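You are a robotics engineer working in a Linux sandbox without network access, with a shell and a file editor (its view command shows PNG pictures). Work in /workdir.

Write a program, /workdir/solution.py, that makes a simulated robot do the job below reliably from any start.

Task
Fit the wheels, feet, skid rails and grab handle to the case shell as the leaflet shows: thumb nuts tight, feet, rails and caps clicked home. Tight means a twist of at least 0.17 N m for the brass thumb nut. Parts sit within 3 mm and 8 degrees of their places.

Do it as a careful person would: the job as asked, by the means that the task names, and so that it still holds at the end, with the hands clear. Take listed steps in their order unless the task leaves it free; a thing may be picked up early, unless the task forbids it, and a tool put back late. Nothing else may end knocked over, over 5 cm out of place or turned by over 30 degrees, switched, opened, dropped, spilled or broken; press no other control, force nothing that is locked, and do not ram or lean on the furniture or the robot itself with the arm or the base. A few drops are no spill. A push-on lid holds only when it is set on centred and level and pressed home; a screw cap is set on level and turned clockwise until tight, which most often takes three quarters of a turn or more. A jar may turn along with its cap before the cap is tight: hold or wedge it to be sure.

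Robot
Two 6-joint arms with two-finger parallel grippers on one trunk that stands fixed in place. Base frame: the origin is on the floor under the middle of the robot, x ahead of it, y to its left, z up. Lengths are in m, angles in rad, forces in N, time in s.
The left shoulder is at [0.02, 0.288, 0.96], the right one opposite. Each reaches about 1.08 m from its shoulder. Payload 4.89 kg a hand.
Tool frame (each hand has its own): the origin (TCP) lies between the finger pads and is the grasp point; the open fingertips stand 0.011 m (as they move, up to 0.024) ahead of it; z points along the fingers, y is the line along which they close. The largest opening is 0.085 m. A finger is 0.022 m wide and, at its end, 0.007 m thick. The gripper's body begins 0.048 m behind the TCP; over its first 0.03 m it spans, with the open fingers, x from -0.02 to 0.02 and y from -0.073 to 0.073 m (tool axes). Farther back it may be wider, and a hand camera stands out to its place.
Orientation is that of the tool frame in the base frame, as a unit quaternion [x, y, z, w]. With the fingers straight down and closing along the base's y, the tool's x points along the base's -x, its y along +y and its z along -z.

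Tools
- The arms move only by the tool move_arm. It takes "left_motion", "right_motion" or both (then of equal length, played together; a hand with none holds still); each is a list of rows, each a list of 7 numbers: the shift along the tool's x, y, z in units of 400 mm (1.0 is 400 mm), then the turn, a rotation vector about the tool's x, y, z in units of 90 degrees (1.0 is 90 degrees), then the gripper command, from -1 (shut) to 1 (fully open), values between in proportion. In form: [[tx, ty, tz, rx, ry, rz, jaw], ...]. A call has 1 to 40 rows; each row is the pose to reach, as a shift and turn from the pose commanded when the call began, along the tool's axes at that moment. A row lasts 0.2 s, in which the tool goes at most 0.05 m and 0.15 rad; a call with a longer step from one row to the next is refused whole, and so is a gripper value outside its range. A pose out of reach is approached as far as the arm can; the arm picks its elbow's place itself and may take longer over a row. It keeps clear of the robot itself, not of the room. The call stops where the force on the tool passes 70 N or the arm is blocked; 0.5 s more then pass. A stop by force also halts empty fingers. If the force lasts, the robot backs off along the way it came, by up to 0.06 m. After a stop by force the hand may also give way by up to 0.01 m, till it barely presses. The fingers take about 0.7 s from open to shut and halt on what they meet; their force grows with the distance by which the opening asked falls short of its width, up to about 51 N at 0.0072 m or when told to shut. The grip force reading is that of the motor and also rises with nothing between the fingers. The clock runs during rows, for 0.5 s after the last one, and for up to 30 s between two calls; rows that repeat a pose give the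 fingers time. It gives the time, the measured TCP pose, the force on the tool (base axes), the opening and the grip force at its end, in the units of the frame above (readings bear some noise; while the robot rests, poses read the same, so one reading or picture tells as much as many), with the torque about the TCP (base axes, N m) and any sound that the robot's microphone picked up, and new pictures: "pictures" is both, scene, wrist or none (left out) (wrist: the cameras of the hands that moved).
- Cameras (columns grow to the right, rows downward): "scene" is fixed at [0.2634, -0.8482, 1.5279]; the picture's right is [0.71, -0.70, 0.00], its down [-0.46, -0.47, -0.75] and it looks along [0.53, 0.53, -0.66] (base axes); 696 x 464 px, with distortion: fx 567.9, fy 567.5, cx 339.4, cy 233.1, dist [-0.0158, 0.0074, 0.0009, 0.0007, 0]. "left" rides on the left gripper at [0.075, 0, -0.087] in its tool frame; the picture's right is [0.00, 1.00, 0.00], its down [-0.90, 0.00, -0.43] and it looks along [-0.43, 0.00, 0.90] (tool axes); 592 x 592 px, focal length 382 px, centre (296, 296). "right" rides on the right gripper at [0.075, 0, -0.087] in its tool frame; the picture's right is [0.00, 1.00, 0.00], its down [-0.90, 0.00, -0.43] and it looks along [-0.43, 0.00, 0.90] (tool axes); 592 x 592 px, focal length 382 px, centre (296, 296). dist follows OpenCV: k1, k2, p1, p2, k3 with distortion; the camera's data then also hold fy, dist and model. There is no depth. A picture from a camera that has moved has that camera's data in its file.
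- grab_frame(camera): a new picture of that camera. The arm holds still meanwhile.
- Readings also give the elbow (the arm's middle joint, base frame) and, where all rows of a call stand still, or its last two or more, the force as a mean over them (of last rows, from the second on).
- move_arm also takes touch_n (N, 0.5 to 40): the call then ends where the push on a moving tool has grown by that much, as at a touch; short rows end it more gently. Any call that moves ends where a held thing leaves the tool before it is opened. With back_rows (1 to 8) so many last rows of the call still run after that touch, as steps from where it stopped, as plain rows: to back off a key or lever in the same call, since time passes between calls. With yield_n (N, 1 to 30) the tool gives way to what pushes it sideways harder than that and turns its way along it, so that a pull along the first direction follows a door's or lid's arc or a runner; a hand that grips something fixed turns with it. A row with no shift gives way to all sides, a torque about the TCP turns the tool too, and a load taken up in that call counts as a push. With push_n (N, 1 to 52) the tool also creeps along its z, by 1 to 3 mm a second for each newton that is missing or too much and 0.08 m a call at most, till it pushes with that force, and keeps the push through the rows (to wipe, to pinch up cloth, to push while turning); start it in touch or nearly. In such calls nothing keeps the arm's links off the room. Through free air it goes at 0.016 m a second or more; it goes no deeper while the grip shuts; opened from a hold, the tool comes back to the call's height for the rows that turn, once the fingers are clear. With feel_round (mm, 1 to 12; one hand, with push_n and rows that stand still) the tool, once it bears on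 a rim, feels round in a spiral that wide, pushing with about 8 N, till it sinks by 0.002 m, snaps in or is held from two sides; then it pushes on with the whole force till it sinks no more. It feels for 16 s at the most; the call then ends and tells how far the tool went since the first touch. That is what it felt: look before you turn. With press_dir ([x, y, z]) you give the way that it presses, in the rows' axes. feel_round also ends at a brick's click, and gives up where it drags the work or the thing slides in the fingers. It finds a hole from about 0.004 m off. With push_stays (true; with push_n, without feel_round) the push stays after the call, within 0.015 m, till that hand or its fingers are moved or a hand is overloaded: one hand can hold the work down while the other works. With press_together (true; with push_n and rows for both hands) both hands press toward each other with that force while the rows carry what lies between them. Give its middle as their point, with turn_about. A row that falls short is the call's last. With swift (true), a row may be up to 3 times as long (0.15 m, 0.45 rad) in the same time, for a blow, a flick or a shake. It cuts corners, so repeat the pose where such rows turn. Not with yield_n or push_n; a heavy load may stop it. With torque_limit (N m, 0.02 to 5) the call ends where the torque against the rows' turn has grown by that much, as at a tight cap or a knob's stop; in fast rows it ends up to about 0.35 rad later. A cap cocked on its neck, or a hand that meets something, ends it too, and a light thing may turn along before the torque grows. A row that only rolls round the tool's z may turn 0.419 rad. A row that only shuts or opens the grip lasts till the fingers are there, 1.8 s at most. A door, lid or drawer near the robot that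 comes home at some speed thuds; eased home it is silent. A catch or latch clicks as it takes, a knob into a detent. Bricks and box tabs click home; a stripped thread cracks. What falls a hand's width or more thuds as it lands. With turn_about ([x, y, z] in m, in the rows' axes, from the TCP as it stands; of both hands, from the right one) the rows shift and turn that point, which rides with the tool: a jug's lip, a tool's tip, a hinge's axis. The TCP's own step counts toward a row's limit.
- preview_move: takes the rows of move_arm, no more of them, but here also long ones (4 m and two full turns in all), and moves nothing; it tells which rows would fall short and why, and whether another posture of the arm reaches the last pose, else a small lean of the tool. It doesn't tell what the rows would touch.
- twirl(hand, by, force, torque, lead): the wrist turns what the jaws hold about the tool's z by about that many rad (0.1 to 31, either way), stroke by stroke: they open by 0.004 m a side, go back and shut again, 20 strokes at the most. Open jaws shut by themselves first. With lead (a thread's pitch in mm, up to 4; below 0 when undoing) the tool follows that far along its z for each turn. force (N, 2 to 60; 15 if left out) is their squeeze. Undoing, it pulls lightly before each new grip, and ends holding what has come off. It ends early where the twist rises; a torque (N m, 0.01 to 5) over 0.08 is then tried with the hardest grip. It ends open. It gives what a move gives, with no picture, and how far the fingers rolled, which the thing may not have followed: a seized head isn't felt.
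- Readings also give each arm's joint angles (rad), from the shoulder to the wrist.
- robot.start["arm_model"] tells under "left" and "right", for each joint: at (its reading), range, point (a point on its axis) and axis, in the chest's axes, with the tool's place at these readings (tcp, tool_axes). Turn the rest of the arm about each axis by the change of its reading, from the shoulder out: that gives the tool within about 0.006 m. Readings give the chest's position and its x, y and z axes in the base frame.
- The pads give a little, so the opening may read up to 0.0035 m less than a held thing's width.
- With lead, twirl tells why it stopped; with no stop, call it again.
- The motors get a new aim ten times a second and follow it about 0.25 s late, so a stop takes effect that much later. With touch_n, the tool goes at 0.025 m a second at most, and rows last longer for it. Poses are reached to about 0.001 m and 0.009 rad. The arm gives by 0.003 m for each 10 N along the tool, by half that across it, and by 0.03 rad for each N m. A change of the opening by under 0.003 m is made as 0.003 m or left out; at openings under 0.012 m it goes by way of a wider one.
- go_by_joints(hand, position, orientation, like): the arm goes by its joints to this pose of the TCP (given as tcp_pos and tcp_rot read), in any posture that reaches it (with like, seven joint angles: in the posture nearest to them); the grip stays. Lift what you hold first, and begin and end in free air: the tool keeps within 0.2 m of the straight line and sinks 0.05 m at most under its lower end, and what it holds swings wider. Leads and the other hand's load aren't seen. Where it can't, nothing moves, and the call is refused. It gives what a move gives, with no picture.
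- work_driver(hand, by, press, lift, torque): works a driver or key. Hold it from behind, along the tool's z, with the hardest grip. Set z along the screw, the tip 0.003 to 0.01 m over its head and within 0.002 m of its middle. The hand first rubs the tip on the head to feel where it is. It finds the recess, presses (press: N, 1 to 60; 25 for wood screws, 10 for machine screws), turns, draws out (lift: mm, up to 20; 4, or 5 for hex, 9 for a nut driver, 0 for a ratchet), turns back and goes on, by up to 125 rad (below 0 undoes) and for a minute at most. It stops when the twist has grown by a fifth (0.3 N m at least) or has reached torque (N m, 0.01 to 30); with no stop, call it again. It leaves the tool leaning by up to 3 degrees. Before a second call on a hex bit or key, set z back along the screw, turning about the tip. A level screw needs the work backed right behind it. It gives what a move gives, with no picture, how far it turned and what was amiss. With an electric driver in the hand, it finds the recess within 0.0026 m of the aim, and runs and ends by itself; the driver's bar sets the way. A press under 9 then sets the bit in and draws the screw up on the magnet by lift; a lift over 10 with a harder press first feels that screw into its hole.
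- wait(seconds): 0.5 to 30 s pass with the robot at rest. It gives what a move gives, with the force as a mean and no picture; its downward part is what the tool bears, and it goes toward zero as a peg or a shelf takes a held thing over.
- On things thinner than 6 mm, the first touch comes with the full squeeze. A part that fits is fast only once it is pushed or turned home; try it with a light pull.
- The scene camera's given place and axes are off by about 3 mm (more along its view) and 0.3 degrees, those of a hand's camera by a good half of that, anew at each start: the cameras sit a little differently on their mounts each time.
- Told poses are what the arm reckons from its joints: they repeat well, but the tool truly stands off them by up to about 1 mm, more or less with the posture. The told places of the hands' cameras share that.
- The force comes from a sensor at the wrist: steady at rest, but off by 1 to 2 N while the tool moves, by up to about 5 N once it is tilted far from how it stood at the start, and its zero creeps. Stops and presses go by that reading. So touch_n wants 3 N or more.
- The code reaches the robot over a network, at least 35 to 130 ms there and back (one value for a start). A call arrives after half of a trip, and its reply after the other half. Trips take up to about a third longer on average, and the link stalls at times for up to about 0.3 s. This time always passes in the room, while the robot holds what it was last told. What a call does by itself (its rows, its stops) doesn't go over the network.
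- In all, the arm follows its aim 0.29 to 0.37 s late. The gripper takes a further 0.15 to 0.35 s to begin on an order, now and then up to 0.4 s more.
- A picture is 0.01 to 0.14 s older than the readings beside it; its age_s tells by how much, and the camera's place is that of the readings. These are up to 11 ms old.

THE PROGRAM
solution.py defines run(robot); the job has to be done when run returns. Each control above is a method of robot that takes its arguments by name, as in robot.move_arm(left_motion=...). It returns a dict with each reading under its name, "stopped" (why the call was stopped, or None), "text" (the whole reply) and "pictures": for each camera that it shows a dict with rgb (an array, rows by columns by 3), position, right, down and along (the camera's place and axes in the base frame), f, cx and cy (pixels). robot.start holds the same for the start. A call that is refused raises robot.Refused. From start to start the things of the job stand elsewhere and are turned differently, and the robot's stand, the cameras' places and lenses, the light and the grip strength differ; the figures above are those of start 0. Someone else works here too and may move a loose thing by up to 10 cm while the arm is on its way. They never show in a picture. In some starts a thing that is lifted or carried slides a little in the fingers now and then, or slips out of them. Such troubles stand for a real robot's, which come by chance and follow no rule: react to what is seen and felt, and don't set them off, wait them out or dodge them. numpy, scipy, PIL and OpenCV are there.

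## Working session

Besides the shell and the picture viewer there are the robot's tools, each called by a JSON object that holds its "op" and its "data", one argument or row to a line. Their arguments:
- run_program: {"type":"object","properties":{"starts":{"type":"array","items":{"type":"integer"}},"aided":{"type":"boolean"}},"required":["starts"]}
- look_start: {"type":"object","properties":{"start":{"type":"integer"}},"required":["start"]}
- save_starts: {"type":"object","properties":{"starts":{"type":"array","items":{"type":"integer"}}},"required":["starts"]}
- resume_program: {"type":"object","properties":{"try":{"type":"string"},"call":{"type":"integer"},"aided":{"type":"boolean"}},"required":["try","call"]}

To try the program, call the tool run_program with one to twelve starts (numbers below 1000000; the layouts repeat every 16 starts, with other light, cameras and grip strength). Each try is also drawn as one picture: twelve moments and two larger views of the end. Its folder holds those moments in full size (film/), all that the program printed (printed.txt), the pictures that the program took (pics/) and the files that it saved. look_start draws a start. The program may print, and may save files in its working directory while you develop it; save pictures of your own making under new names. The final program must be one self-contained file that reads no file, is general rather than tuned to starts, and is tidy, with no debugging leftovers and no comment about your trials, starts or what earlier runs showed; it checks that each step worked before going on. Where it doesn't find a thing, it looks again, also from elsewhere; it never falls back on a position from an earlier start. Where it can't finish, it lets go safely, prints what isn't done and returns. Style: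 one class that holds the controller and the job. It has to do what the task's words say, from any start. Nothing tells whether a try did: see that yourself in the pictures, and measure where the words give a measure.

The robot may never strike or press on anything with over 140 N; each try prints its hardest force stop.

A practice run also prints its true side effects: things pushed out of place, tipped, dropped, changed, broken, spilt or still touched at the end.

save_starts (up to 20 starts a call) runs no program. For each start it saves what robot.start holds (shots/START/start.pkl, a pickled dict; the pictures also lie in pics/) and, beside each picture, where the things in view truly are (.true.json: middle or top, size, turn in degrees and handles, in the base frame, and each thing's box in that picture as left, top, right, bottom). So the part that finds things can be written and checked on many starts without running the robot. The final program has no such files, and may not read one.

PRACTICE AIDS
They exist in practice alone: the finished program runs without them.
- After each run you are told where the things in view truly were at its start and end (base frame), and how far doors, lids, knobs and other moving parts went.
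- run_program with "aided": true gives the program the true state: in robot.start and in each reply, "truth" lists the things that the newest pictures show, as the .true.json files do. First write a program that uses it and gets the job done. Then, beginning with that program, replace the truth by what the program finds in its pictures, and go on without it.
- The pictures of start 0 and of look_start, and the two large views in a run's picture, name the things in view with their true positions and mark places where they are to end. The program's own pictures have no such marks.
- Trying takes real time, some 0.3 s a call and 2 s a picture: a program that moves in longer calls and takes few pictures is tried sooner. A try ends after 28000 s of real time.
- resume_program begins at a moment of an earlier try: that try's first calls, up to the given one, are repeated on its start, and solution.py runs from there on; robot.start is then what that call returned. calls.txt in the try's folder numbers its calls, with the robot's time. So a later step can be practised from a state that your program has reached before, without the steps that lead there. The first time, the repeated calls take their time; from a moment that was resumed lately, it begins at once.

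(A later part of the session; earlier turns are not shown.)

```bash
cd /workdir && sed -n 1,290p src/g_job.py
```

```text
    # ------------------------------------------------------------ taking and setting down

    def plan(self, part, start, targets, seating=False, grips=None):
        """The cheapest hand and hold for moving a part from a pose to one of some others; its cost is infinite if
        there is none."""
        sort, best, spins = part.sort, Record(cost=np.inf), np.array(part.sort.spins)
        at_target = self.room(self.heights([part, *self.fitted] if part is self.shell else [part]))
        own = self.heights() if part is self.shell else np.zeros(MAP_SHAPE, np.float32)
        stamp(own, sort.body, start)
        at_start = [np.maximum(heights, own) for heights in at_target]
        drop = EZ * (sort.drop * MM if seating else 0 if part is self.shell else LEAST_DROP)
        targets = np.vstack([shifted(target, drop) @ spins for target in targets])
        for pinch in sort.grips[:1 if seating else None] if grips is None else grips:
            ends = [Record(poses=start @ spins, points=hand_points(pinch.width + 2 * TAKE_GAP, pinch.width),
                           maps=at_start, limits={'skew': 0.5}),
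                    Record(poses=targets, points=releasing_points(pinch.width),
                           maps=at_target, limits={'dip': 0.4} if seating else {})]
            for hand in HANDS:
                cost, picks = best_hold(hand, pinch, ends, best.cost)
                if picks:
                    best = Record(cost=cost, part=part, hand=hand, pinch=pinch, start=picks[0][0],
                                  take=picks[0][1], target=shifted(picks[1][0], -drop))
        return best

    def plan_seating(self, part, start):
        return self.plan(part, start, [self.shell.pose @ seat for seat in self.free_seats(part.sort)], True)

    def free_seats(self, sort):
        return [seat for seat in sort.seats if not any(
            part.sort is sort and np.linalg.norm((part.seat - seat)[:3, 3]) < 10 * MM for part in self.fitted)]

    def places(self, part, resting, hands, keep_out=0):
        """Spot by spot, the best first, the poses in which a part could rest free on the table in one way."""
        free = self.table & (self.heights([part]) < TABLE + MM) & (keep_out == 0)
        space = cv2.distanceTransform(free, cv2.DIST_L2, 5) * CELL
        spots = np.argwhere(space[::8, ::8] > 30 * MM) * 8 * CELL + MAP_CORNER
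        costs = (10 * sum(np.maximum(stretch(hand, spots) - 0.78, 0) for hand in hands)
                 + 15 * np.maximum(80 * MM + part.sort.body.radius / 2 - space[cells(spots)], 0)
                 + np.linalg.norm(spots - part.pose[:2, 3], axis=1)
                 + sum(0.15 * (np.linalg.norm(spots - spot, axis=1) < 50 * MM) for spot in self.used_spots))
        for _ in range(min(8, len(spots))):
            spot = spots[costs.argmin()]
            costs[np.linalg.norm(spots - spot, axis=1) < 60 * MM] += 100
            poses = [pose for pose in yawed(part.sort, resting, spot)
                     if space[cells(apply(pose, part.sort.body.vertices))].min() > 14 * MM]
            if poses:
                yield poses

    def take(self, plan):
        """Looks at a part from close by and again just before the fingers reach it, grips it and measures how it sits
        in the fingers."""
        part, hand, width, body = plan.part, plan.hand, plan.pinch.width, plan.part.sort.body
        part.pose, views = plan.start, []
        self.set_opening(hand, width + 2 * TAKE_GAP)
        for sight in (-EZ, *SIGHTS[1:]):
            views.append(self.look_at(hand, apply(part.pose, body.middle), plan.take, 0.17 + 0.8 * body.radius, sight))
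            pose, match = self.measure(views, part, (3 * ON_TABLE, 8), (10 * ON_TABLE, 25))
            self.dev_fit('seen', part, pose, match)  # DEV
            if match > 0.55:
                break
        else:
            raise self.Setback(f'the {part.sort.name} is not where it was')
        self.check_neighbours(views[0], part)
        grasp = pose @ inverse(part.pose) @ plan.take
        part.pose = pose
        view = self.look(hand, self.way_to(hand, shifted(grasp, EZ * 30 * MM)))
        pose, match = self.measure([view], part, (ON_TABLE, 6))
        self.dev_fit('near', part, pose, match)  # DEV
        if part is not self.shell and match < 0.4:
            raise self.Setback(f'the {part.sort.name} has moved')
        self.follow(hand, line(self.tool[hand], grasp, 4 * MM), touch_n=6)
        self.dev('down to grasp', self.reply['stopped'], (self.tool[hand] - grasp)[2, 3] * 1000)  # DEV
        if self.reply['stopped'] and (self.tool[hand] - grasp)[2, 3] > 1.5 * MM:
            raise self.Setback(f'the fingers met something beside the {part.sort.name}')
        self.set_opening(hand, 0)
        view = self.look(hand)
        pose, match = self.measure([view], part, ((0.7, 2, 0.4, 0.5, 0.5, 2), 8), ((4, 4, 1, 1, 1, 4), 25),
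                                   axes=level_axes(grasp))
        self.dev_fit('gripped', part, pose, match)  # DEV
        if not plan.pinch.least < self.opening[hand] < width + 4 * MM:
            raise self.Setback(f'the fingers missed the {part.sort.name}')
        if part is self.shell or match < 0.5:
            pose = part.pose
        part.pose, part.hand, part.width, part.hold = pose, hand, width, inverse(view.tool) @ pose
        self.held, self.loose = part, [other for other in self.loose if other is not part]

    def check_neighbours(self, view, part):
        """Calls for a new survey, once for each, where other loose parts are no longer in their places."""
        for other in self.loose:
            if other is not part and not hasattr(other, 'doubted') and shows_bare_table(view, other.sort.body, other.pose):
                other.doubted = True
                raise self.Setback(f'a {other.sort.name} has moved')

    def holds(self):
        return self.held is not None and self.opening[self.held.hand] > 3 * MM

    def check_hold(self, view):
        """Measures anew how the held part sits in the fingers."""
        part = self.held
        if not self.holds():
            raise self.Setback(f'the {part.sort.name} is no longer in the fingers')
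        part.pose = view.tool @ part.hold
        pose, match = self.measure([view], part, ((0.4, 0.4, 0.3, 0.4, 0.6, 0.4), 4), ((1, 0.5, 4, 0.5, 2, 0.5), 12),
                                   ((3, 0.5, 6, 0.5, 5, 0.5), 30), axes=level_axes(view.tool),
                                   centre=apply(view.tool, EZ * 15 * MM))
        self.dev_fit('in hand', part, pose, match)  # DEV
        part.hold = inverse(view.tool) @ pose

    def track_shell(self, view, focus):
        """Measures the shell anew, most exactly at a point given in its frame. Tells whether the view shows it."""
        shell = self.shell
        pose, match = self.measure([view], shell, (2 * ON_TABLE, 6), (10 * ON_TABLE, 30))
        self.dev_fit('shell', shell, pose, match)  # DEV
        if match > 0.68:
            pose = fit_pose([view], SHELL.body, pose, (1, 1, 1, 0.1, 0.1, 0.3), self.screens(shell), spread=2.5)[0]
            level = spin(heading(pose))
            shell.pose = shifted(level, (*(apply(pose, focus) - apply(level, focus))[:2], TABLE))
        return match > 0.68

    def check_shell(self, view, focus=(0, 0, 0)):
        """Measures the shell in a view or, if that shows too little of it, in a look from above."""
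        if not self.track_shell(view, focus):
            middle = apply(self.shell.pose, np.array(focus) * 0.7)
            if not self.track_shell(self.look_at(view.hand, middle, view.tool, 0.33), focus):
                raise self.Setback('the shell is not where it was')
            self.move(view.hand, self.way_to(view.hand, view.tool))

    def over(self, seat, height, offset=(0, 0)):
        """The tool pose that holds the part some mm over its seat."""
        return shifted(self.shell.pose @ seat, np.array([*offset, height]) * MM) @ inverse(self.held.hold)

    def feel_down(self, goal, force=6):
        hand = self.held.hand
        return self.follow(hand, line(self.tool[hand], goal, 3 * MM), touch_n=force)

    def insert(self, seat):
        """Lets the held part down onto its seat, trying round about where it stays on top of a peg."""
        hand, sort = self.held.hand, self.held.sort
        mouth = seat[:3, 3] + EZ * sort.entry * MM
        view = self.look(hand, self.way_to(hand, within_reach(hand, self.over(seat, sort.entry + 40))))
        self.check_hold(view)
        self.check_shell(view, mouth)
        for offset in SEARCH:
            self.feel_down(self.over(seat, sort.entry + 9, offset))
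            view = self.look(hand)
            self.check_hold(view)
            if sort is NUT and self.held.hold[2, 2] > -math.cos(3 * DEGREE):
                raise self.Setback('the thumb nut has tilted in the fingers')
            self.track_shell(view, mouth)
            for height in (4.5, 2):
                self.feel_down(self.over(seat, sort.entry + height, offset))
            self.dev('off', self.misfit(seat) * 1000)  # DEV
            self.feel_down(self.over(seat, sort.drop or -2, offset))
            self.dev('down', sort.name, self.reply['stopped'], self.misfit(seat) * 1000)  # DEV
            if self.misfit(seat)[2] < sort.slack * MM:
                return
        raise self.Setback(f'the {sort.name} does not go on')

    def misfit(self, seat):
        """Where the held part is, seen from its seat."""
        return (self.tool[self.held.hand] @ self.held.hold)[:3, 3] - (self.shell.pose @ seat)[:3, 3]

    def let_go(self, part):
        """Opens the fingers a little and lifts them clear."""
        self.held = None
        self.open_to(part.hand, part.width + 2 * RELEASE_GAP)
        self.rise(part.hand, 60 * MM)

    def set_down(self, pose):
        """Sets the held part down on the table, or lets it go just above it if the fingers would touch first."""
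        part = self.held
        above = within_reach(part.hand, shifted(pose, EZ * 30 * MM) @ inverse(part.hold))
        self.check_hold(self.look(part.hand, self.way_to(part.hand, above)))
        tool = pose @ inverse(part.hold)
        lift = max(TABLE + MM - apply(tool, np.vstack(hand_points(part.width)))[:, 2].min(), -1.5 * MM)
        self.feel_down(shifted(tool, EZ * (lift + 6 * MM)))
        self.feel_down(shifted(tool, EZ * lift), 3)
        self.dev('set down', part.sort.name, pose[:3, 3], pose[2, :3], lift * 1000, ((self.tool[part.hand] @ part.hold)[2, 3] - pose[2, 3]) * 1000)  # DEV
        self.let_go(part)
        self.used_spots.append(pose[:2, 3])
        found = self.identify(part.sort, apply(pose, part.sort.body.middle))
        if not found:
            raise self.Setback(f'the {part.sort.name} is not where it was set down')
        self.loose.append(found)

    def put_away(self):
        """Sets the held part down wherever there is room."""
        part, lift = self.held, EZ * (LEAST_DROP + 3 * MM)
        pinch = Record(holds=inverse(part.hold)[None], costs=np.zeros(1))
        end = Record(points=releasing_points(part.width), maps=self.room(self.heights()), limits={'skew': 0.15})
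        for resting in part.sort.stages + part.sort.rests[1:]:
            for poses in self.places(part, resting, [part.hand]):
                end.poses = shifted(np.vstack([pose @ np.array(part.sort.spins) for pose in poses]), lift)
                picks = best_hold(part.hand, pinch, [end])[1]
                if picks:
                    return self.set_down(shifted(picks[0][0], -lift))
        raise self.Setback(f'no room for the {part.sort.name}')

    def shift(self, plans):
        """Carries out the first of some plans that can be carried out. Tells whether there was one."""
        plan = next((plan for plan in plans if np.isfinite(plan.cost)), None)
        if plan:
            self.dev('shift', plan.part.sort.name, plan.hand, plan.cost, 'from', plan.start[2, :3], 'to', plan.target[2, :3], 'tilt', math.degrees(math.acos(min(-plan.take[2, 2], 1))))  # DEV
            self.take(plan)
            self.set_down(plan.target)
        return plan is not None

    def leads_on(self, part, pose):
        """Whether a part that was set down in this pose could be seated next, or righted by a further stage."""
        sort = part.sort
        if same_way_up(sort, sort.comes, pose):
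            return np.isfinite(self.plan_seating(part, pose).cost)
        if not same_way_up(sort, nearest_rest(sort, pose), pose):
            return True
        return any(np.isfinite(self.plan(part, pose, yawed(sort, stage, pose[:2, 3])).cost)
                   for stage in stages_to(sort, pose)[:-1])

    def staging_plans(self, part):
        """Plans that set a part down where a hand can take it on toward its seat, as far righted as can be."""
        seat = self.shell.pose @ self.free_seats(part.sort)[0]
        for stage in stages_to(part.sort, part.pose):
            upright = same_way_up(part.sort, stage, part.sort.comes)
            hands = {nearest_hand(pose[:3, 3]) for pose in (part.pose, seat if upright else part.pose)}
            for poses in self.places(part, stage, hands):
                if np.isfinite(self.plan(part, part.pose, poses).cost):
                    poses = [pose for pose in poses if self.leads_on(part, pose)]
                    if poses:
                        yield self.plan(part, part.pose, poses)

    def moving_plans(self, part, keep_out=0):
        """Plans that move a part to a roomy place: with the same side up, or else gripped anyhow as it leans."""
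        sort, hands = part.sort, [nearest_hand(part.pose[:3, 3])]
        resting = nearest_rest(sort, part.pose)
        for poses in self.places(part, resting, hands, keep_out):
            yield self.plan(part, part.pose, poses)
        if not same_way_up(sort, resting, part.pose):
            grips = rough_grips(sort.body, part.pose)
            for poses in self.places(part, rest(sort.body, part.pose[2, :3]), hands, keep_out):
                yield self.plan(part, part.pose, poses, grips=grips)

    def astray(self, part):
        """Whether a part leans on something or lies on the shell."""
        on_shell = footprint(SHELL.body, self.shell.pose)[cells(apply(part.pose, part.sort.body.middle))]
        return on_shell or not same_way_up(part.sort, nearest_rest(part.sort, part.pose), part.pose)

    def clearing_plans(self, part):
        """Plans that take a part off what it lies on, or move its neighbours away, but not from under it."""
        if self.astray(part):
            yield from self.moving_plans(part)
        own = footprint(part.sort.body, part.pose)
        distances, top = cv2.distanceTransform(1 - own, cv2.DIST_L2, 5) * CELL, part.pose[2, 3]
        gaps = [distances[footprint(other.sort.body, other.pose) > 0].min() for other in self.loose]
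        for gap, other in sorted(zip(gaps, self.loose), key=lambda pair: pair[0]):
            if other is not part and gap < 70 * MM and not (gap == 0 and self.astray(part) and other.pose[2, 3] < top):
                yield from self.moving_plans(other, distances < 90 * MM)

    # ------------------------------------------------------------ bringing the shell within reach

    def berths(self):
        """The places for the shell from which the arms can do the rest of the job, the best first, each with the
        parts that lie in the way there."""
        start = self.shell.pose
        steps = np.vstack([np.zeros(3), lattice((-22, -26, -18), (4, 22, 18), 2) * (0.01, 0.01, 5 * DEGREE)])
        goals = level_poses(start[:2, 3] + steps[:, :2], heading(start) + steps[:, 2])
        costs = 3 * np.linalg.norm(steps[:, :2], axis=1) + 0.6 * np.abs(steps[:, 2]) + 0.8 * steps.any(1)
        corners = goals[:, None, :3, 3] + rectangle(-163, 163, -95, 95, 0) * MM @ goals[:, :3, :3].transpose(0, 2, 1)
        costs[(self.table[cells(corners)] == 0).any(1) & steps.any(1)] = np.inf
        for sort in (NUT, *STEPS[:3], *STEPS[5:]):
            parts = [part.pose[:3, 3] for part in self.loose if part.sort is sort]
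            for seat in self.free_seats(sort):
                live = np.isfinite(costs)
                costs[live] += np.min([seat_effort(hand, goals[live], sort, seat)
                                       + 3 * (sum(stretch(hand, part) > 1 for part in parts) / max(len(parts), 1))
                                       for hand in HANDS], axis=0)
        live = np.isfinite(costs)
        steps, goals, costs = steps[live], goals[live], costs[live]
        shares = np.linspace(1 / 8, 1, 8)[:, None]
        ways = level_poses(start[:2, 3] + shares[..., None] * steps[:, :2], heading(start) + shares * steps[:, 2])
        margins = (8 * MM + 14 * MM * shares) * steps.any(1)
        obstacles = [np.argwhere((self.leaflet > 0)[::4, ::4] & (self.leaflet < 0.03)[::4, ::4]) * 4 * CELL + MAP_CORNER]
        obstacles += [outline(thing.sort.body, thing.pose) for thing in self.racks + self.loose]
        hits = np.array([(shell_gaps(ways, points) < np.minimum(margins, shell_gaps(start, points) - MM)).any(0)
                         if len(points) else np.zeros(len(goals), bool) for points in obstacles])
        fixed = 1 + len(self.racks)
        costs += np.where(hits[:fixed].any(0), np.inf, 2 * hits[fixed:].sum(0))
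        return [Record(pose=goals[k], cost=costs[k], moves=steps[k].any(),
                       blockers=[part for part, hit in zip(self.loose, hits[fixed:, k]) if hit])
                for k in np.argsort(costs)[:40] if np.isfinite(costs[k])]
```

```bash
cd /workdir && sed -n 290,560p src/g_job.py; cat build.py devwrap.py ed.py
```

```text
    def slide_shell(self, plan):
        """Slides the shell by a fitted housing."""
        shell = self.shell
        self.take(plan)
        way = [pose @ inverse(shell.hold) for pose in line(shell.pose, plan.target, 6 * MM, 0.025)]
        self.follow(plan.hand, way, touch_n=15)
        self.dev('slid', self.reply['stopped'])  # DEV
        shell.pose = self.tool[plan.hand] @ shell.hold
        shell.pose = level_poses(shell.pose[:2, 3], heading(shell.pose))
        self.let_go(shell)
        self.check_shell(self.look_at(plan.hand, apply(shell.pose, SHELL.body.middle), self.tool[plan.hand], 0.33))

    def bring_shell(self):
        """Takes one step toward having the shell within reach: clears a part out of its way or slides it."""
        grips = [pinch for pinch in SHELL.grips
                 if any(np.linalg.norm(pinch.point - part.seat[:3, 3]) < 30 * MM for part in self.fitted)]
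        for berth in self.berths():
            self.dev('berth', berth.pose[:2, 3], math.degrees(heading(berth.pose)), berth.cost, [part.sort.name for part in berth.blockers])  # DEV
            if not berth.moves:
                self.berth = self.shell.pose
                return
            plan = self.plan(self.shell, self.shell.pose, [berth.pose], grips=grips)
            if np.isfinite(plan.cost):
                if not berth.blockers:
                    return self.slide_shell(plan)
                swept = sum(footprint(SHELL.body, pose) for pose in line(self.shell.pose, berth.pose))
                if any(self.shift(self.moving_plans(part, keep_out=grown(swept, 20))) for part in berth.blockers):
                    return
        raise self.Setback('no place for the shell')

    def shell_in_reach(self):
        corners = SHELL.body.vertices
        return self.berth is not None and np.abs(apply(self.berth, corners) - apply(self.shell.pose, corners)).max() < 0.01

    # ------------------------------------------------------------ making parts fast

    def roll(self, hand, angle, step, before=(0,), after=(), **options):
        """Rolls the tool round its z, with some mm along it before and after. Gives the reason if it is stopped."""
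        count = max(math.ceil(abs(angle) / step), 1)
        rows = ([(depth, 0) for depth in before] + [(before[-1], angle * (k + 1) / count) for k in range(count)]
                + [(depth, angle) for depth in after])
        rows = [[0, 0, depth * MM / 0.4, 0, 0, turning / (math.pi / 2), self.jaw[hand]] for depth, turning in rows]
        return self.play(hand, rows, **options)

    def screw_on(self, nut, free_turns):
        """Turns the nut between the fingers down till it is tight, briskly for so many turns. The open fingers go
        back high enough to clear the wheel."""
        hand, turns, snug = nut.hand, 0, False
        start, sweep = nut_stroke(hand, self.tool[hand][:2, 3], heading(self.shell.pose))
        self.roll(hand, wrist_turn(hand, self.tool[hand], start), 0.4)
        while not (snug and self.tighten(nut)):
            if turns > 10:
                raise self.Setback('the thumb nut does not get tight')
            self.set_opening(hand, 0)
            step = 0.4 if turns + sweep / (2 * math.pi) < free_turns else 0.12
            snug = self.roll(hand, sweep - wrist_turn(hand, start, self.tool[hand]), step, (0, 0.5), torque_limit=0.14)
            angle = wrist_turn(hand, start, self.tool[hand])
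            turns += angle / (2 * math.pi)
            self.dev('stroke', turns, free_turns, snug and snug[:60], self.reply[hand + '_wrist_force'], self.reply[hand + '_ft_torque'], self.opening[hand] * 1000)  # DEV
            if abs(self.opening[hand] - nut.width) > 3 * MM:
                raise self.Setback('the thumb nut is not in the fingers')
            self.set_opening(hand, nut.width + 2 * RELEASE_GAP)
            self.roll(hand, -angle, 0.4, (0, -7, -7), (-7,))
            self.move(hand, [start])
        nut.fast = True

    def tighten(self, nut):
        """Grips a nut and turns on in small steps. Tells whether the torque came up to that of a tight one."""
        hand = nut.hand
        zero = self.reply[hand + '_ft_torque'][2]
        self.open_to(hand, 0)
        for _ in range(12):
            self.roll(hand, 0.06, 0.06)
            self.dev('   twist', self.reply[hand + '_ft_torque'][2], zero)  # DEV
            if self.reply[hand + '_ft_torque'][2] - zero > TIGHT:
                return True
        return False

    def press_on(self, part, point):
        """Presses straight down on a point of a part with the shut fingertips, ever harder, till it clicks. Gives how
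        far the point then stands above its place."""
        top = apply(self.shell.pose @ part.seat, np.array(point) * MM)
        yaws, leans = lattice((-180, 0), (170, 20), 10).T * DEGREE
        tools = np.array([upright_tool(top, yaw, lean) @ frame((10 * MM * (lean > 0), 0, -fingertip(0)))
                          for yaw, lean in zip(yaws, leans)])
        maps = self.room(self.heights([part]))
        costs = np.array([effort(hand, tools) + crowding(hand, tools, hand_points(0), maps) + 6 * leans
                          + 0.03 * np.abs(arm_posture(hand, tools)[0] - arm_posture(hand, self.tool[hand])[0]).sum(1)
                          + 0.3 * (hand != part.hand) for hand in HANDS])
        if not np.isfinite(costs).any():
            raise self.Setback(f'no room to press the {part.sort.name}')
        side, best = np.unravel_index(np.nanargmin(costs), costs.shape)
        hand, tool = HANDS[side], tools[best]
        self.set_opening(hand, 0)
        self.move(hand, self.way_to(hand, shifted(tool, EZ * 20 * MM)))
        zero = np.array(self.reply[hand + '_wrist_force'])
        self.follow(hand, line(self.tool[hand], shifted(tool, -EZ * 3 * MM), 3 * MM), touch_n=5)
        for _ in range(20):
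            force = self.reply[hand + '_wrist_force'] - zero
            self.dev('   press', force, (self.tool[hand] - tool)[:3, 3] * 1000, self.clicks > part.clicks)  # DEV
            if force[2] > (10 if self.clicks > part.clicks else FIRM_PUSH):
                break
            step = np.r_[0.1 * force[:2], -min(2.5, 1 + 0.2 * (FIRM_PUSH - force[2]))] * MM
            self.move(hand, [shifted(self.tool[hand], step)])
        height = (self.tool[hand] - tool)[2, 3]
        self.rise(hand, 45 * MM)
        return height

    def press_home(self, part):
        for point in 2 * part.sort.clicks:
            height = self.press_on(part, point)
            self.dev('pressed', part.sort.name, self.clicks > part.clicks, height * 1000)  # DEV
            if self.clicks > part.clicks:
                return
        if abs(height) > 1.5 * MM:
            raise self.Setback(f'the {part.sort.name} does not click home')
        print(f'The {part.sort.name} was pressed fully down, but no click was heard.')

    # ------------------------------------------------------------ the job

    def at_seat(self, sort, pose, seat):
        """Whether a part in this pose stands at a seat, made fast or not."""
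        have, want = apply(inverse(self.shell.pose) @ pose, sort.body.vertices), apply(seat, sort.body.vertices)
        error = np.maximum(np.abs(have.min(0) - want.min(0)), np.abs(have.max(0) - want.max(0)))
        return error[:2].max() < 4 * MM and error[2] < max(sort.slack, 5) * MM

    def check_seated(self, part, view):
        """Looks whether a part stands at its seat, in doubt from more sides; if not, it no longer counts as fitted."""
        self.check_shell(view, part.seat[:3, 3])
        views, middle = [view], apply(self.shell.pose @ part.seat, part.sort.body.middle)
        for sight in (None, *SIGHTS[1:]):
            if sight is not None:
                views.append(self.look_at(part.hand, middle, self.tool[part.hand], 0.17 + part.sort.body.radius, sight))
            pose, match = self.measure(views, part, ((1, 1, 1, 1, 1, 1), 5), ((1, 1, 6, 2, 2, 1), 20))
            self.dev_fit('fitted', part, pose, match)  # DEV
            if match > 0.5 and self.at_seat(part.sort, pose, part.seat):
                return
        self.fitted = [other for other in self.fitted if other is not part]
        raise self.Setback(f'the {part.sort.name} is not at its seat')

    def count_in(self, part, seat):
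        """From here on the part is one with the shell."""
        part.seat, part.fast, self.held = seat, False, None
        self.loose = [other for other in self.loose if other is not part]
        self.fitted.append(part)

    def finish(self, part, view):
        """Checks a part that was let go on its seat, and makes it fast if it isn't yet."""
        hand = part.hand
        self.check_seated(part, view)
        if part.sort.clicks:
            self.press_home(part)
        elif part.sort is NUT and not part.fast:
            self.set_opening(hand, part.width + 2 * RELEASE_GAP)
            self.move(hand, self.way_to(hand, nut_stroke(hand, part.pose[:2, 3], heading(self.shell.pose))[0]))
            self.screw_on(part, 0)
            self.let_go(part)
        part.fast = True
        self.dev_save(part.sort.name)  # DEV

    def fit(self, plan):
        """Takes a part to its seat and makes it fast."""
        part, seat = plan.part, inverse(self.shell.pose) @ plan.target
        self.dev('plan', part.sort.name, plan.hand, plan.cost, 'lean', math.degrees(math.acos(min(-plan.take[2, 2], 1))))  # DEV
        self.take(plan)
        part.clicks = self.clicks
        self.insert(seat)
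        height = self.misfit(seat)[2]
        self.count_in(part, seat)
        if part.sort is NUT:
            self.screw_on(part, height / THREAD_PITCH - 1)
        self.let_go(part)
        self.finish(part, self.look(part.hand))

    def advance(self, sort):
        """Does the next thing that brings a part of this sort to its seat."""
        parts = [part for part in self.loose if part.sort is sort]
        for part in parts:
            for seat in self.free_seats(sort):
                if self.at_seat(sort, part.pose, seat):
                    part.hand, part.width, part.clicks = nearest_hand(part.pose[:3, 3]), sort.grips[0].width, self.clicks
                    self.count_in(part, seat)
        for part in self.fitted:
            if not part.fast:
                middle = apply(self.shell.pose @ part.seat, sort.body.middle)
                return self.finish(part, self.look_at(part.hand, middle, self.tool[part.hand], 0.22))
        if not parts:
            raise self.Setback(f'no {sort.name} is to be seen')
        astray = [part for part in parts if self.astray(part)]
        if sort is HOUSING or self.shell_in_reach():
            plan = min((self.plan_seating(part, part.pose) for part in astray or parts), key=lambda plan: plan.cost)
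            if np.isfinite(plan.cost):
                return self.fit(plan)
        if self.fitted and not astray and not self.shell_in_reach():
            return self.bring_shell()
        if not any(self.shift(plans(part)) for plans in (self.staging_plans, self.clearing_plans) for part in astray or parts):
            raise self.Setback(f'no way to bring the {sort.name} to its seat')

    def free_hands(self):
        """Puts down what is held, or opens the fingers where they hold nothing, and lifts the hands clear."""
        part = self.held
        if self.holds() and part is not self.shell:
            self.rise(part.hand, 40 * MM)
            self.put_away()
        self.held = None
        for hand in HANDS:
            if self.tool[hand][2, 3] < TABLE + 0.18:
                if self.jaw[hand] == -1:
                    self.open_to(hand, self.opening[hand] + 2 * RELEASE_GAP)
                self.rise(hand, TABLE + 0.18 - self.tool[hand][2, 3])

    def undone(self, sort):
        return sort.count - sum(part.sort is sort and part.fast for part in self.fitted)

    def withdraw(self):
        """Leaves the hands empty and clear of the work, as far as that can be done."""
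        for _ in range(3):
            try:
                self.free_hands()
                for hand in HANDS:
                    self.move(hand, self.route(hand, PARKED[hand]))
                return
            except (self.Setback, self.robot.Refused) as setback:
                print(f'Setback: {setback}')

    def fit_one(self, sort):
        """Fits one more part of a sort, and tells whether it could. After a setback it frees the hands and takes
        stock."""
        undone, self.used_spots = self.undone(sort), []
        for _ in range(PATIENCE):
            try:
                if self.in_doubt:
                    self.free_hands()
                    self.survey()
                    self.in_doubt = False
                    self.dev_save('survey')  # DEV
                self.advance(sort)
            except (self.Setback, self.robot.Refused) as setback:
                print(f'Setback: {setback}')
                self.in_doubt = True
            if self.undone(sort) < undone:
                return True
        return False

    def work(self):
        """Does the leaflet's steps in their order, as far as it gets."""
        for sort in STEPS:
            while self.undone(sort) and self.fit_one(sort):
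                pass
            if self.undone(sort):
                break
        self.withdraw()
        left = [f'{self.undone(sort)} x {sort.name}' for sort in STEPS if self.undone(sort)]
        print('Not fitted: ' + ', '.join(left) if left else 'All parts are fitted.')
"""build.py final | build.py [exp.py] [state file]"""
import sys,glob,base64,re
src=''.join(open(f).read() for f in sorted(glob.glob('src/*.py')))
a=sys.argv[1:]
if a==['final']:
    out=''.join(l for l in src.splitlines(True) if not l.rstrip().endswith('# DEV'))
else:
    exp=[x for x in a if x.endswith('.py')]; st=[x for x in a if x.endswith('.z')]
    out=src+open('devwrap.py').read()
    out+='STATE=%r\nFIRST=%d\n'%((base64.b64encode(open(st[0],'rb').read()).decode(),int(re.search(r'_(\d+)\.z',st[0])[1])) if st else ('',0))
    out+=open(exp[0]).read() if exp else 'def run(robot):\n    job = make(robot); t = _time.process_time(); job.work(); print("cpu", _time.process_time() - t)\n'
open('solution.py','w').write(out); compile(out,'s','exec'); print(len(out.splitlines()),'lines')


# ======================================================================== DEV
import os, pickle, io, base64, zlib, time as _time, traceback
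np.set_printoptions(precision=2, suppress=True, linewidth=170)
_SORTS = {s.name: s for s in (SHELL, KEEPER_RACK, WHEEL_RACK, *STEPS)}
_REFS = {'S' + n: s for n, s in _SORTS.items()}
_REFS.update({f'G{n}{k}': g for n, s in _SORTS.items() for k, g in enumerate(getattr(s, 'grips', []))})
_IDS = {id(v): k for k, v in _REFS.items()}
class _P(pickle.Pickler):
    def persistent_id(self, o): return _IDS.get(id(o))
class _U(pickle.Unpickler):
    def persistent_load(self, n): return _REFS[n]
_print = print
def print(*a, **k):
    if os.path.exists('calls.pkl') and os.getcwd() != '/tmp':
        with open('log.txt', 'a') as f: _print(*a, file=f)
        if str(a[0]).startswith(('Setback', 'Not fitted', 'All parts', 'The ', 'DROP')): _print(' '.join(map(str, a))[:70])
    else: _print(*a, **k)
class Spy:
    def __init__(s, robot):
        s._r = robot; s.start = robot.start; s.Refused = robot.Refused; s.n = 0; s.t = 0; s.truth = None
        s.f = open('calls.pkl', 'wb'); s._save('start', {}, robot.start)
    def _save(s, name, kw, r):
        r = dict(r); r['pictures'] = {h: {k: v for k, v in p.items() if k != 'rgb'} for h, p in (r.get('pictures') or {}).items()}
        pickle.dump((s.n, name, kw, r), s.f); s.f.flush()
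    def __getattr__(s, name):
        f = getattr(s._r, name)
        def call(**kw):
            r = f(**kw); s.n += 1; s._save(name, kw, r); s.t = r.get('time', s.t)
            extra = [l for l in r['text'].split('\n') if not l.startswith(('left_', 'right_', 'time', 'chest', 'truth')) and l.strip()]
            extra = [l[:260] for l in extra if 'picture' not in l[:40] and 'joints allow' not in l and 'changed by as much' not in l]
            if extra: print(f'  [{s.n}] {name}:', ' | '.join(extra))
            return r
        return call
def _dev(self, *a): print(f'[{self.robot.n} {self.robot.t:.0f}s]', *[round(float(x), 3) if isinstance(x, (float, np.floating)) else (x.split(' (')[0] + ' TOUCH' if isinstance(x, str) and 'changed by as much' in x else x) for x in a], flush=True)
def _dev_things(self):
    for th in self.things():
        print(f"    {th.sort.name:12s} {getattr(th, 'match', 0):.2f} up {th.pose[2,2]:5.2f}", (apply(th.pose, th.sort.body.middle) * 1000).round(1), round(math.degrees(math.atan2(th.pose[1, 0], th.pose[0, 0])), 1))
def _dev_fit(self, tag, thing, pose, match):
    d = (apply(pose, thing.sort.body.middle) - apply(thing.pose, thing.sort.body.middle)) * 1000
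    if not hasattr(self, 'last_fit') or self.last_fit[2] is not pose: self.dev(tag, thing.sort.name, 'not in view'); return
    views, body, _, screens, e, c = self.last_fit
    self.dev(tag, thing.sort.name, f'e{e:.2f} c{c:.2f}', d, np.degrees(turn_vector(pose[:3, :3] @ thing.pose[:3, :3].T)), f'open {self.opening[views[0].hand]*1000:.1f}' if tag in ('gripped', 'in hand') else '')
    with open('fits.pkl', 'ab') as f:
        pickle.dump((self.robot.n, tag, thing.sort.name, views[0].hand, project(views[0], apply(pose, body.points[visible_edges(views[0], body, pose, screens)])).astype(np.float32), pose, thing.pose, views[0].pose), f)
def _dev_save(self, tag=''):
    b = io.BytesIO(); _P(b).dump({k: v for k, v in self.__dict__.items() if k not in ('robot', 'reply', 'last_fit', 'last_guesses', 'candidates', 'views', 'view', 'survey', 'free_hands', 'free_seats', 'undone', 'patience', 'insert')})
    open(f'state_{self.robot.n}.z', 'wb').write(zlib.compress(b.getvalue())); self.dev('=====', tag)
CaseFitter.dev, CaseFitter.dev_things, CaseFitter.dev_fit, CaseFitter.dev_save = _dev, _dev_things, _dev_fit, _dev_save
def make(robot):
    job = CaseFitter(Spy(robot))
    if STATE:
        job.__dict__.update(_U(io.BytesIO(zlib.decompress(base64.b64decode(STATE)))).load()); job.note(robot.start); job.robot.n = FIRST; job.wall = job.wall or max(int(job.table.any(0).argmax() - 0.12 / CELL), 1); [setattr(p, 'fast', True) for p in job.fitted if not hasattr(p, 'fast')]; job.__dict__.setdefault('clicks', 0); job.in_doubt = False
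    return job
def sub(f,a,b):
    f='/workdir/'+f; s=open(f).read(); assert s.count(a)>=1,(f,a); open(f,'w').write(s.replace(a,b,1))
def between(f,a,b,new):
    f='/workdir/'+f; s=open(f).read(); i=s.index(a); j=s.index(b,i+1) if b else len(s); open(f,'w').write(s[:i]+new+s[j:])
def add(f,new): open('/workdir/'+f,'a').write(new)
```

```bash
cd /workdir && cat dev.py idt.py x7.py x6.py lg.sh t5.py; ls runs | tail -20; nproc
```

```text
import os; os.environ['OPENBLAS_NUM_THREADS']='1'
import glob,pickle,time,json,sys
sys.path.insert(0,'/workdir')
from vt import sheet
_src=''.join(open(f).read() for f in sorted(glob.glob('/workdir/src/*.py')))
open('/tmp/all.py','w').write(_src)
exec(compile(_src,'/tmp/all.py','exec'))
np.set_printoptions(precision=3,suppress=True,linewidth=160)
PAL=np.array([(255,0,255),(120,160,255),(0,0,0),(128,128,128),(255,255,255),(0,150,150),(255,0,0),(255,128,0),(255,255,0),(160,110,60)],np.uint8)
def overlay(view,items,scale=2,crop=True,gamma=0.7,others=(),pad=25):
    W=[project(view,apply(p,b.points[visible_edges(view,b,p,others)])) for b,p in items]
    W=np.vstack(W+[np.zeros((0,2))])
    lo,hi=np.array([0,0]),np.array([592,592])
    if crop and len(W): lo=np.maximum(W.min(0)-pad,0).astype(int);hi=np.minimum(W.max(0)+pad,592).astype(int)
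    im=(255*(view.rgb[lo[1]:hi[1],lo[0]:hi[0]]/255.)**gamma).astype(np.uint8)
    im=cv2.resize(im,None,fx=scale,fy=scale,interpolation=cv2.INTER_CUBIC)
    for w in W:
        p=((w-lo+.5)*scale-.5).round().astype(int)
        if 0<=p[0]<im.shape[1] and 0<=p[1]<im.shape[0]: im[p[1]:p[1]+(scale>1.5)+1,p[0]:p[0]+(scale>1.5)+1]=(0,255,0)
    return im
def rawview(c,opening=0.085,gain=None):
    cam=camera_pose(c); a=math.asin(0.43)
    mount=frame(CAMERA,np.array([[0,1,0],[-math.cos(a),0,-math.sin(a)],[-math.sin(a),0,math.cos(a)]]).T)
    v=Record(pose=cam,f=c['f'],centre=np.array([c['cx']-.5,c['cy']-.5]),rgb=c['rgb'],image=GAMMA[c['rgb']],tool=cam@inverse(mount),gripper=gripper_body(round(opening/MM)))
    v.labels=colour_labels(v.rgb,np.ones(3) if gain is None else gain); v.labels[grown(silhouette(v,v.gripper,v.tool),4)>0]=0
    return v
exec(open('/workdir/devwrap.py').read())
@lru_cache(None)
def calls(run):
    out={}
    with open(f'/workdir/runs/{run}/calls.pkl','rb') as f:
        while True:
            try: n,name,kw,r=pickle.load(f)
            except EOFError: break
            out[n]=(name,kw,r)
    return out
@lru_cache(None)
def _picmap(run):
    c=calls(run); m={}
    for h in HANDS:
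        ns=[n for n in sorted(c) if c[n][0]!='start' and h in c[n][2]['pictures']]
        fs=sorted(glob.glob(f'/workdir/runs/{run}/pics/*_{h}.png'),key=lambda f:int(os.path.basename(f).split('_')[0]))
        m.update({(n,h):f for n,f in zip(ns[::-1],fs[::-1])})
    return m
def picfile(run,n,h): return _picmap(run)[n,h]
def pic(run,n,h): return np.ascontiguousarray(cv2.imread(picfile(run,n,h))[:,:,::-1])
class Replay:
    class Refused(Exception): pass
    class End(BaseException): pass
    def __init__(s,run,first=0):
        s.run=run; s.c=calls(run); s.n=first; s.start=s.c[first][2] if first in s.c else s.c[0][2]; s.t=0
    def __getattr__(s,name):
        def call(**kw):
            s.n+=1
            if s.n not in s.c: raise s.End()
            nm,_,r=s.c[s.n]; assert nm==name,(s.n,nm,name); r=dict(r); s.t=r.get('time',0)
            r['pictures']={h:dict(p,rgb=pic(s.run,s.n,h)) for h,p in r['pictures'].items()}
            return r
        return call
def load(run,n=0):
    J=CaseFitter(Replay(run,n))
    if n: J.__dict__.update(_U(io.BytesIO(zlib.decompress(open(f'/workdir/runs/{run}/state_{n}.z','rb').read()))).load()); J.note(J.robot.start)
    return J
def viewof(J,run,n):
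    r=calls(run)[n][2]; h=list(r['pictures'])[0]; keep=J.robot
    J.robot=Replay(run,n-1); J.move=lambda *a,**k: J.note(J.robot.move_arm()); v=J.look(h); del J.move; J.robot=keep
    return v
def fits(run):
    out=[]
    with open(f'/workdir/runs/{run}/fits.pkl','rb') as f:
        while True:
            try: out.append(pickle.load(f))
            except EOFError: return out
def hmap(J):
    im=np.clip((J.heights()-TABLE)*1800+40*J.table,0,255).astype(np.uint8); return np.dstack([im]*3)[::-1,::-1]
os.chdir('/tmp')
_sheet=sheet
def sheet(ims,cols,fn='v/a.png',*a,**k): _sheet(ims,cols,'/workdir/'+fn,*a,**k)
def fitsheet(run,lo=0,hi=10**9,cols=4,scale=1.0,tags=None,crop=0):
    by={}
    for n,tag,name,h,W,pose,start,cam in fits(run):
        if lo<=n<=hi and (tags is None or tag in tags): by.setdefault((n,h),[]).append((tag,name,W))
    ims=[]
    for (n,h),L in by.items():
        try: im=pic(run,n,h)
        except KeyError: continue
        im=(255*(im/255.)**0.7).astype(np.uint8); lo_=np.zeros(2)
        if crop:
            c=L[-1][2].mean(0); lo_=np.clip(c-crop/2,0,592-crop).astype(int); im=im[lo_[1]:lo_[1]+crop,lo_[0]:lo_[0]+crop]
        im=cv2.resize(im,None,fx=scale,fy=scale,interpolation=cv2.INTER_CUBIC if scale>1 else cv2.INTER_AREA)
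        for k,(tag,name,W) in enumerate(L):
            for p in ((W-lo_+.5)*scale-.5).round().astype(int):
                if 0<=p[0]<im.shape[1] and 0<=p[1]<im.shape[0]: im[p[1],p[0]]=[(0,255,0),(255,0,255),(255,255,0)][k%3]
        cv2.putText(im,f"{n} "+','.join(f'{t} {m}' for t,m,_ in L)[:50],(3,14),0,0.45,(255,0,0),1)
        ims.append(im)
    sheet(ims,cols)
def picsheet(run,ns,cols=4,scale=1.0,gamma=0.7):
    ims=[]
    for n in ns:
        for h in calls(run)[n][2]['pictures']:
            im=pic(run,n,h).copy(); cv2.putText(im,f'{n} {h}',(3,20),0,0.7,(255,0,0),2); ims.append(im)
    sheet(ims,cols,scale=scale,gamma=gamma)
SORTS=_SORTS
def stateat(R,n):
    ns=sorted(int(f.split('_')[-1][:-2]) for f in glob.glob(f'/workdir/runs/{R}/state_*.z'))
    return load(R,min([k for k in ns if k>=n]+[ns[-1]]))
import re
def piccalls(R,n,k): return [m for m in sorted(calls(R)) if m<=n and calls(R)[m][0]!='start' and calls(R)[m][2]['pictures']][-k:]
def statebefore(R,n):
    ns=sorted(int(f.split('_')[-1][:-2]) for f in glob.glob(f'/workdir/runs/{R}/state_*.z'))
    return load(R,max([k for k in ns if k<=n]+[ns[0]]))
def logof(R):
    f=f'/workdir/runs/{R}/log.txt'
    return open(f if os.path.exists(f) else f'/workdir/runs/{R}/printed.txt').read().splitlines()
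def surveyviews(R,n):
    J=statebefore(R,n); J.held=None
    return J,[viewof(J,R,m) for m in piccalls(R,n,10)]
from dev import *
def event(R,n):
    l=next(l for l in logof(R) if l.startswith(f'[{n} ') and '] identify ' in l)
    m=re.search(r'identify ([a-z ]+) \[([^\]]*)\]',l); sort=SORTS[m[1]]; point=np.array(m[2].split(),float)
    J=stateat(R,n); J.held=None
    if not R.startswith('023') or True:
        J.loose=[p for p in J.loose if not(p.sort is sort and np.linalg.norm((apply(p.pose,sort.body.middle)-point)[:2])<0.012+sort.body.radius/2)]
    if int(R[:3])<=23:
        for p in J.loose+J.fitted:
            if p.sort is KEEPER:
                p.pose=p.pose@frame(EZ*0.0024)
                if hasattr(p,'seat'): p.seat=p.seat@frame(EZ*0.0024)
    V=[viewof(J,R,m) for m in piccalls(R,n,3)]
    return J,V,sort,point
def run_events(evs,cols=6,scale=1.0,quiet=True):
    ims=[]
    for R,n in evs:
        J,V,sort,point=event(R,n)
        J.dev=lambda *a: print(R[-2:],n,re.sub(' +',' ',' '.join(map(str,a)))[9:150]) if a[0]=='identify' or not quiet else None
        J.dev_fit=lambda *a:None
        t=time.time(); J.recognise(J.unexplained(V,sort),sort,point); t=time.time()-t
        for v in V:
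            im=overlay(v,[(sort.body,J.last_fit[2])],scale=1,others=J.last_fit[3]); f=230/max(im.shape[:2])
            im=overlay(v,[(sort.body,J.last_fit[2])],scale=f,others=J.last_fit[3])
            cv2.putText(im,f'{R[-2:]} {n} {t:.0f}s',(2,12),0,0.45,(255,0,0),1); ims.append(im)
    sheet(ims,cols)
if __name__=='__main__':
    run_events([(sys.argv[1]+'_start'+a.split('/')[0],int(a.split('/')[1])) for a in sys.argv[2:]])
def run(robot):
    J = make(robot); J.used_spots = []
    sort = next(s for s in STEPS if J.undone(s))
    J.loose = [p for p in J.loose if p.sort is not sort]; J.in_doubt = True
    print('The result', J.fit_one(sort))
    J.withdraw()
def run(robot):
    J = make(robot); J.patience = 24
    rng = np.random.default_rng(int(robot.start['left_tcp_pos'][0] * 1e4))
    todo = {s.name for s in STEPS if rng.random() < 0.55}
    real = J.insert
    def insert(seat):
        part = J.held
        if part.sort.name not in todo: return real(seat)
        todo.discard(part.sort.name)
        hand = part.hand
        way = J.way_to(hand, within_reach(hand, J.over(seat, part.sort.entry + 40)))
        way = way[:max(3, int(len(way) * rng.uniform(0.1, 1.0)))]
        J.move(hand, way)
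        if rng.random() < 0.5:
            goal = J.tool[hand] @ frame(axes=turn(np.r_[rng.uniform(-0.4, 0.4), rng.uniform(-0.5, 0.5), 0]))
            if reachable(hand, goal): J.move(hand, [goal])
        print('DROP', part.sort.name, (J.tool[hand] @ part.hold)[:3, 3])
        J.open_to(hand, part.width + 0.02)
        raise J.Setback('dropped on purpose')
    J.insert = insert
    tries = {}
    undone, survey = J.undone, J.survey
    def counting():
        sort = next((s for s in STEPS if J.undone(s)), None); tries[sort.name] = tries.get(sort.name, 0) + 1; survey()
    J.survey = counting
    J.undone = lambda sort: 0 if tries.get(sort.name, 0) > 4 else undone(sort)
    J.work()
    print('The skipped:', [k for k, v in tries.items() if v > 4])
#!/bin/bash
# lg.sh run width: the notable lines of a run
grep -v "6dof\|shell shell\|^    \|   press\|stroke\|twist\| off \|in hand\|seen \|gripped\|fitted .* e0\|torque grew\|shell fits\|=====\|mount\|duel\|identified\|missing \[\]\|move_arm" runs/$1/log.txt | sed 's/np.float64//g; s/; the commanded pose is now the measured one//; s/stopped in row/row/' | cut -c1-${2:-170}
from idt import *
from multiprocessing import Pool
EV=[('024',49,498,'x'),('024',49,510,'x'),('024',49,599,'x'),('024',49,2192,'x'),('024',49,2281,'x'),('024',49,2384,'x'),('024',50,366,'z'),('023',41,79,'z'),('023',47,133,'z'),('023',47,146,'z'),
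('024',50,138,'-'),('024',52,143,'-'),('024',53,311,'-'),('024',54,332,'-'),('023',37,184,'-'),('024',52,40,'z'),('024',53,329,'z'),('023',36,154,'z'),('024',52,218,'x'),
('024',54,651,'-'),('024',54,664,'-'),('024',54,628,'z'),('024',54,694,'z'),('024',53,94,'z'),('023',36,181,'z'),('024',54,571,'x'),
('024',53,35,'z'),('023',33,49,'z'),('023',36,250,'?'),('023',37,71,'z'),('023',39,42,'z'),('023',41,262,'?'),('023',42,34,'z'),('023',47,50,'z'),('023',36,93,'x'),('023',39,89,'x')]
def one(e):
    R,n=f'{e[0]}_start{e[1]}',e[2]
    J,V,sort,point=event(R,n); J.dev=J.dev_fit=lambda *a:None
    U=J.unexplained(V,sort); J.recognise(U,sort,point); best=J.last_fit[2]
    keep=[]
    for t in sorted(J.last_guesses,key=lambda t:-t.rating):
        if not any(same_way_up(sort,t.pose,o.pose) for o in keep): keep.append(t)
    keep=keep[:4]
    for v in U: v.gripper=None
    pickle.dump((sort.name,[{k:x for k,x in vars(v).items() if k in('rgb','labels','pose','f','centre')} for v in U],[(t.pose,t.match,t.rating) for t in keep]),open(f'/tmp/ev_{e[0]}_{e[1]}_{n}.pk','wb'))
    return f'{e[1]} {n} {sort.name[:7]} true {e[3]} got {best[2,:3].round(1)} | '+'  '.join(f'{t.pose[2,:3].round(1)} m{t.match:.2f} r{t.rating:.2f} s{stray_edges(U,sort.body,t.pose):.2f}' for t in keep[:3])
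if __name__=='__main__':
    with Pool(2) as p:
        for l in p.imap(one,EV): print(re.sub(r' +',' ',l).replace('-0. ','0 ').replace('0. ','0 '),flush=True)
022_start34
022_start39
023_start33
023_start36
023_start37
023_start39
023_start41
023_start42
023_start45
023_start47
024_start48
024_start49
024_start50
024_start51
024_start52
024_start53
024_start54
024_start55
025_start52
026_start49
2
```

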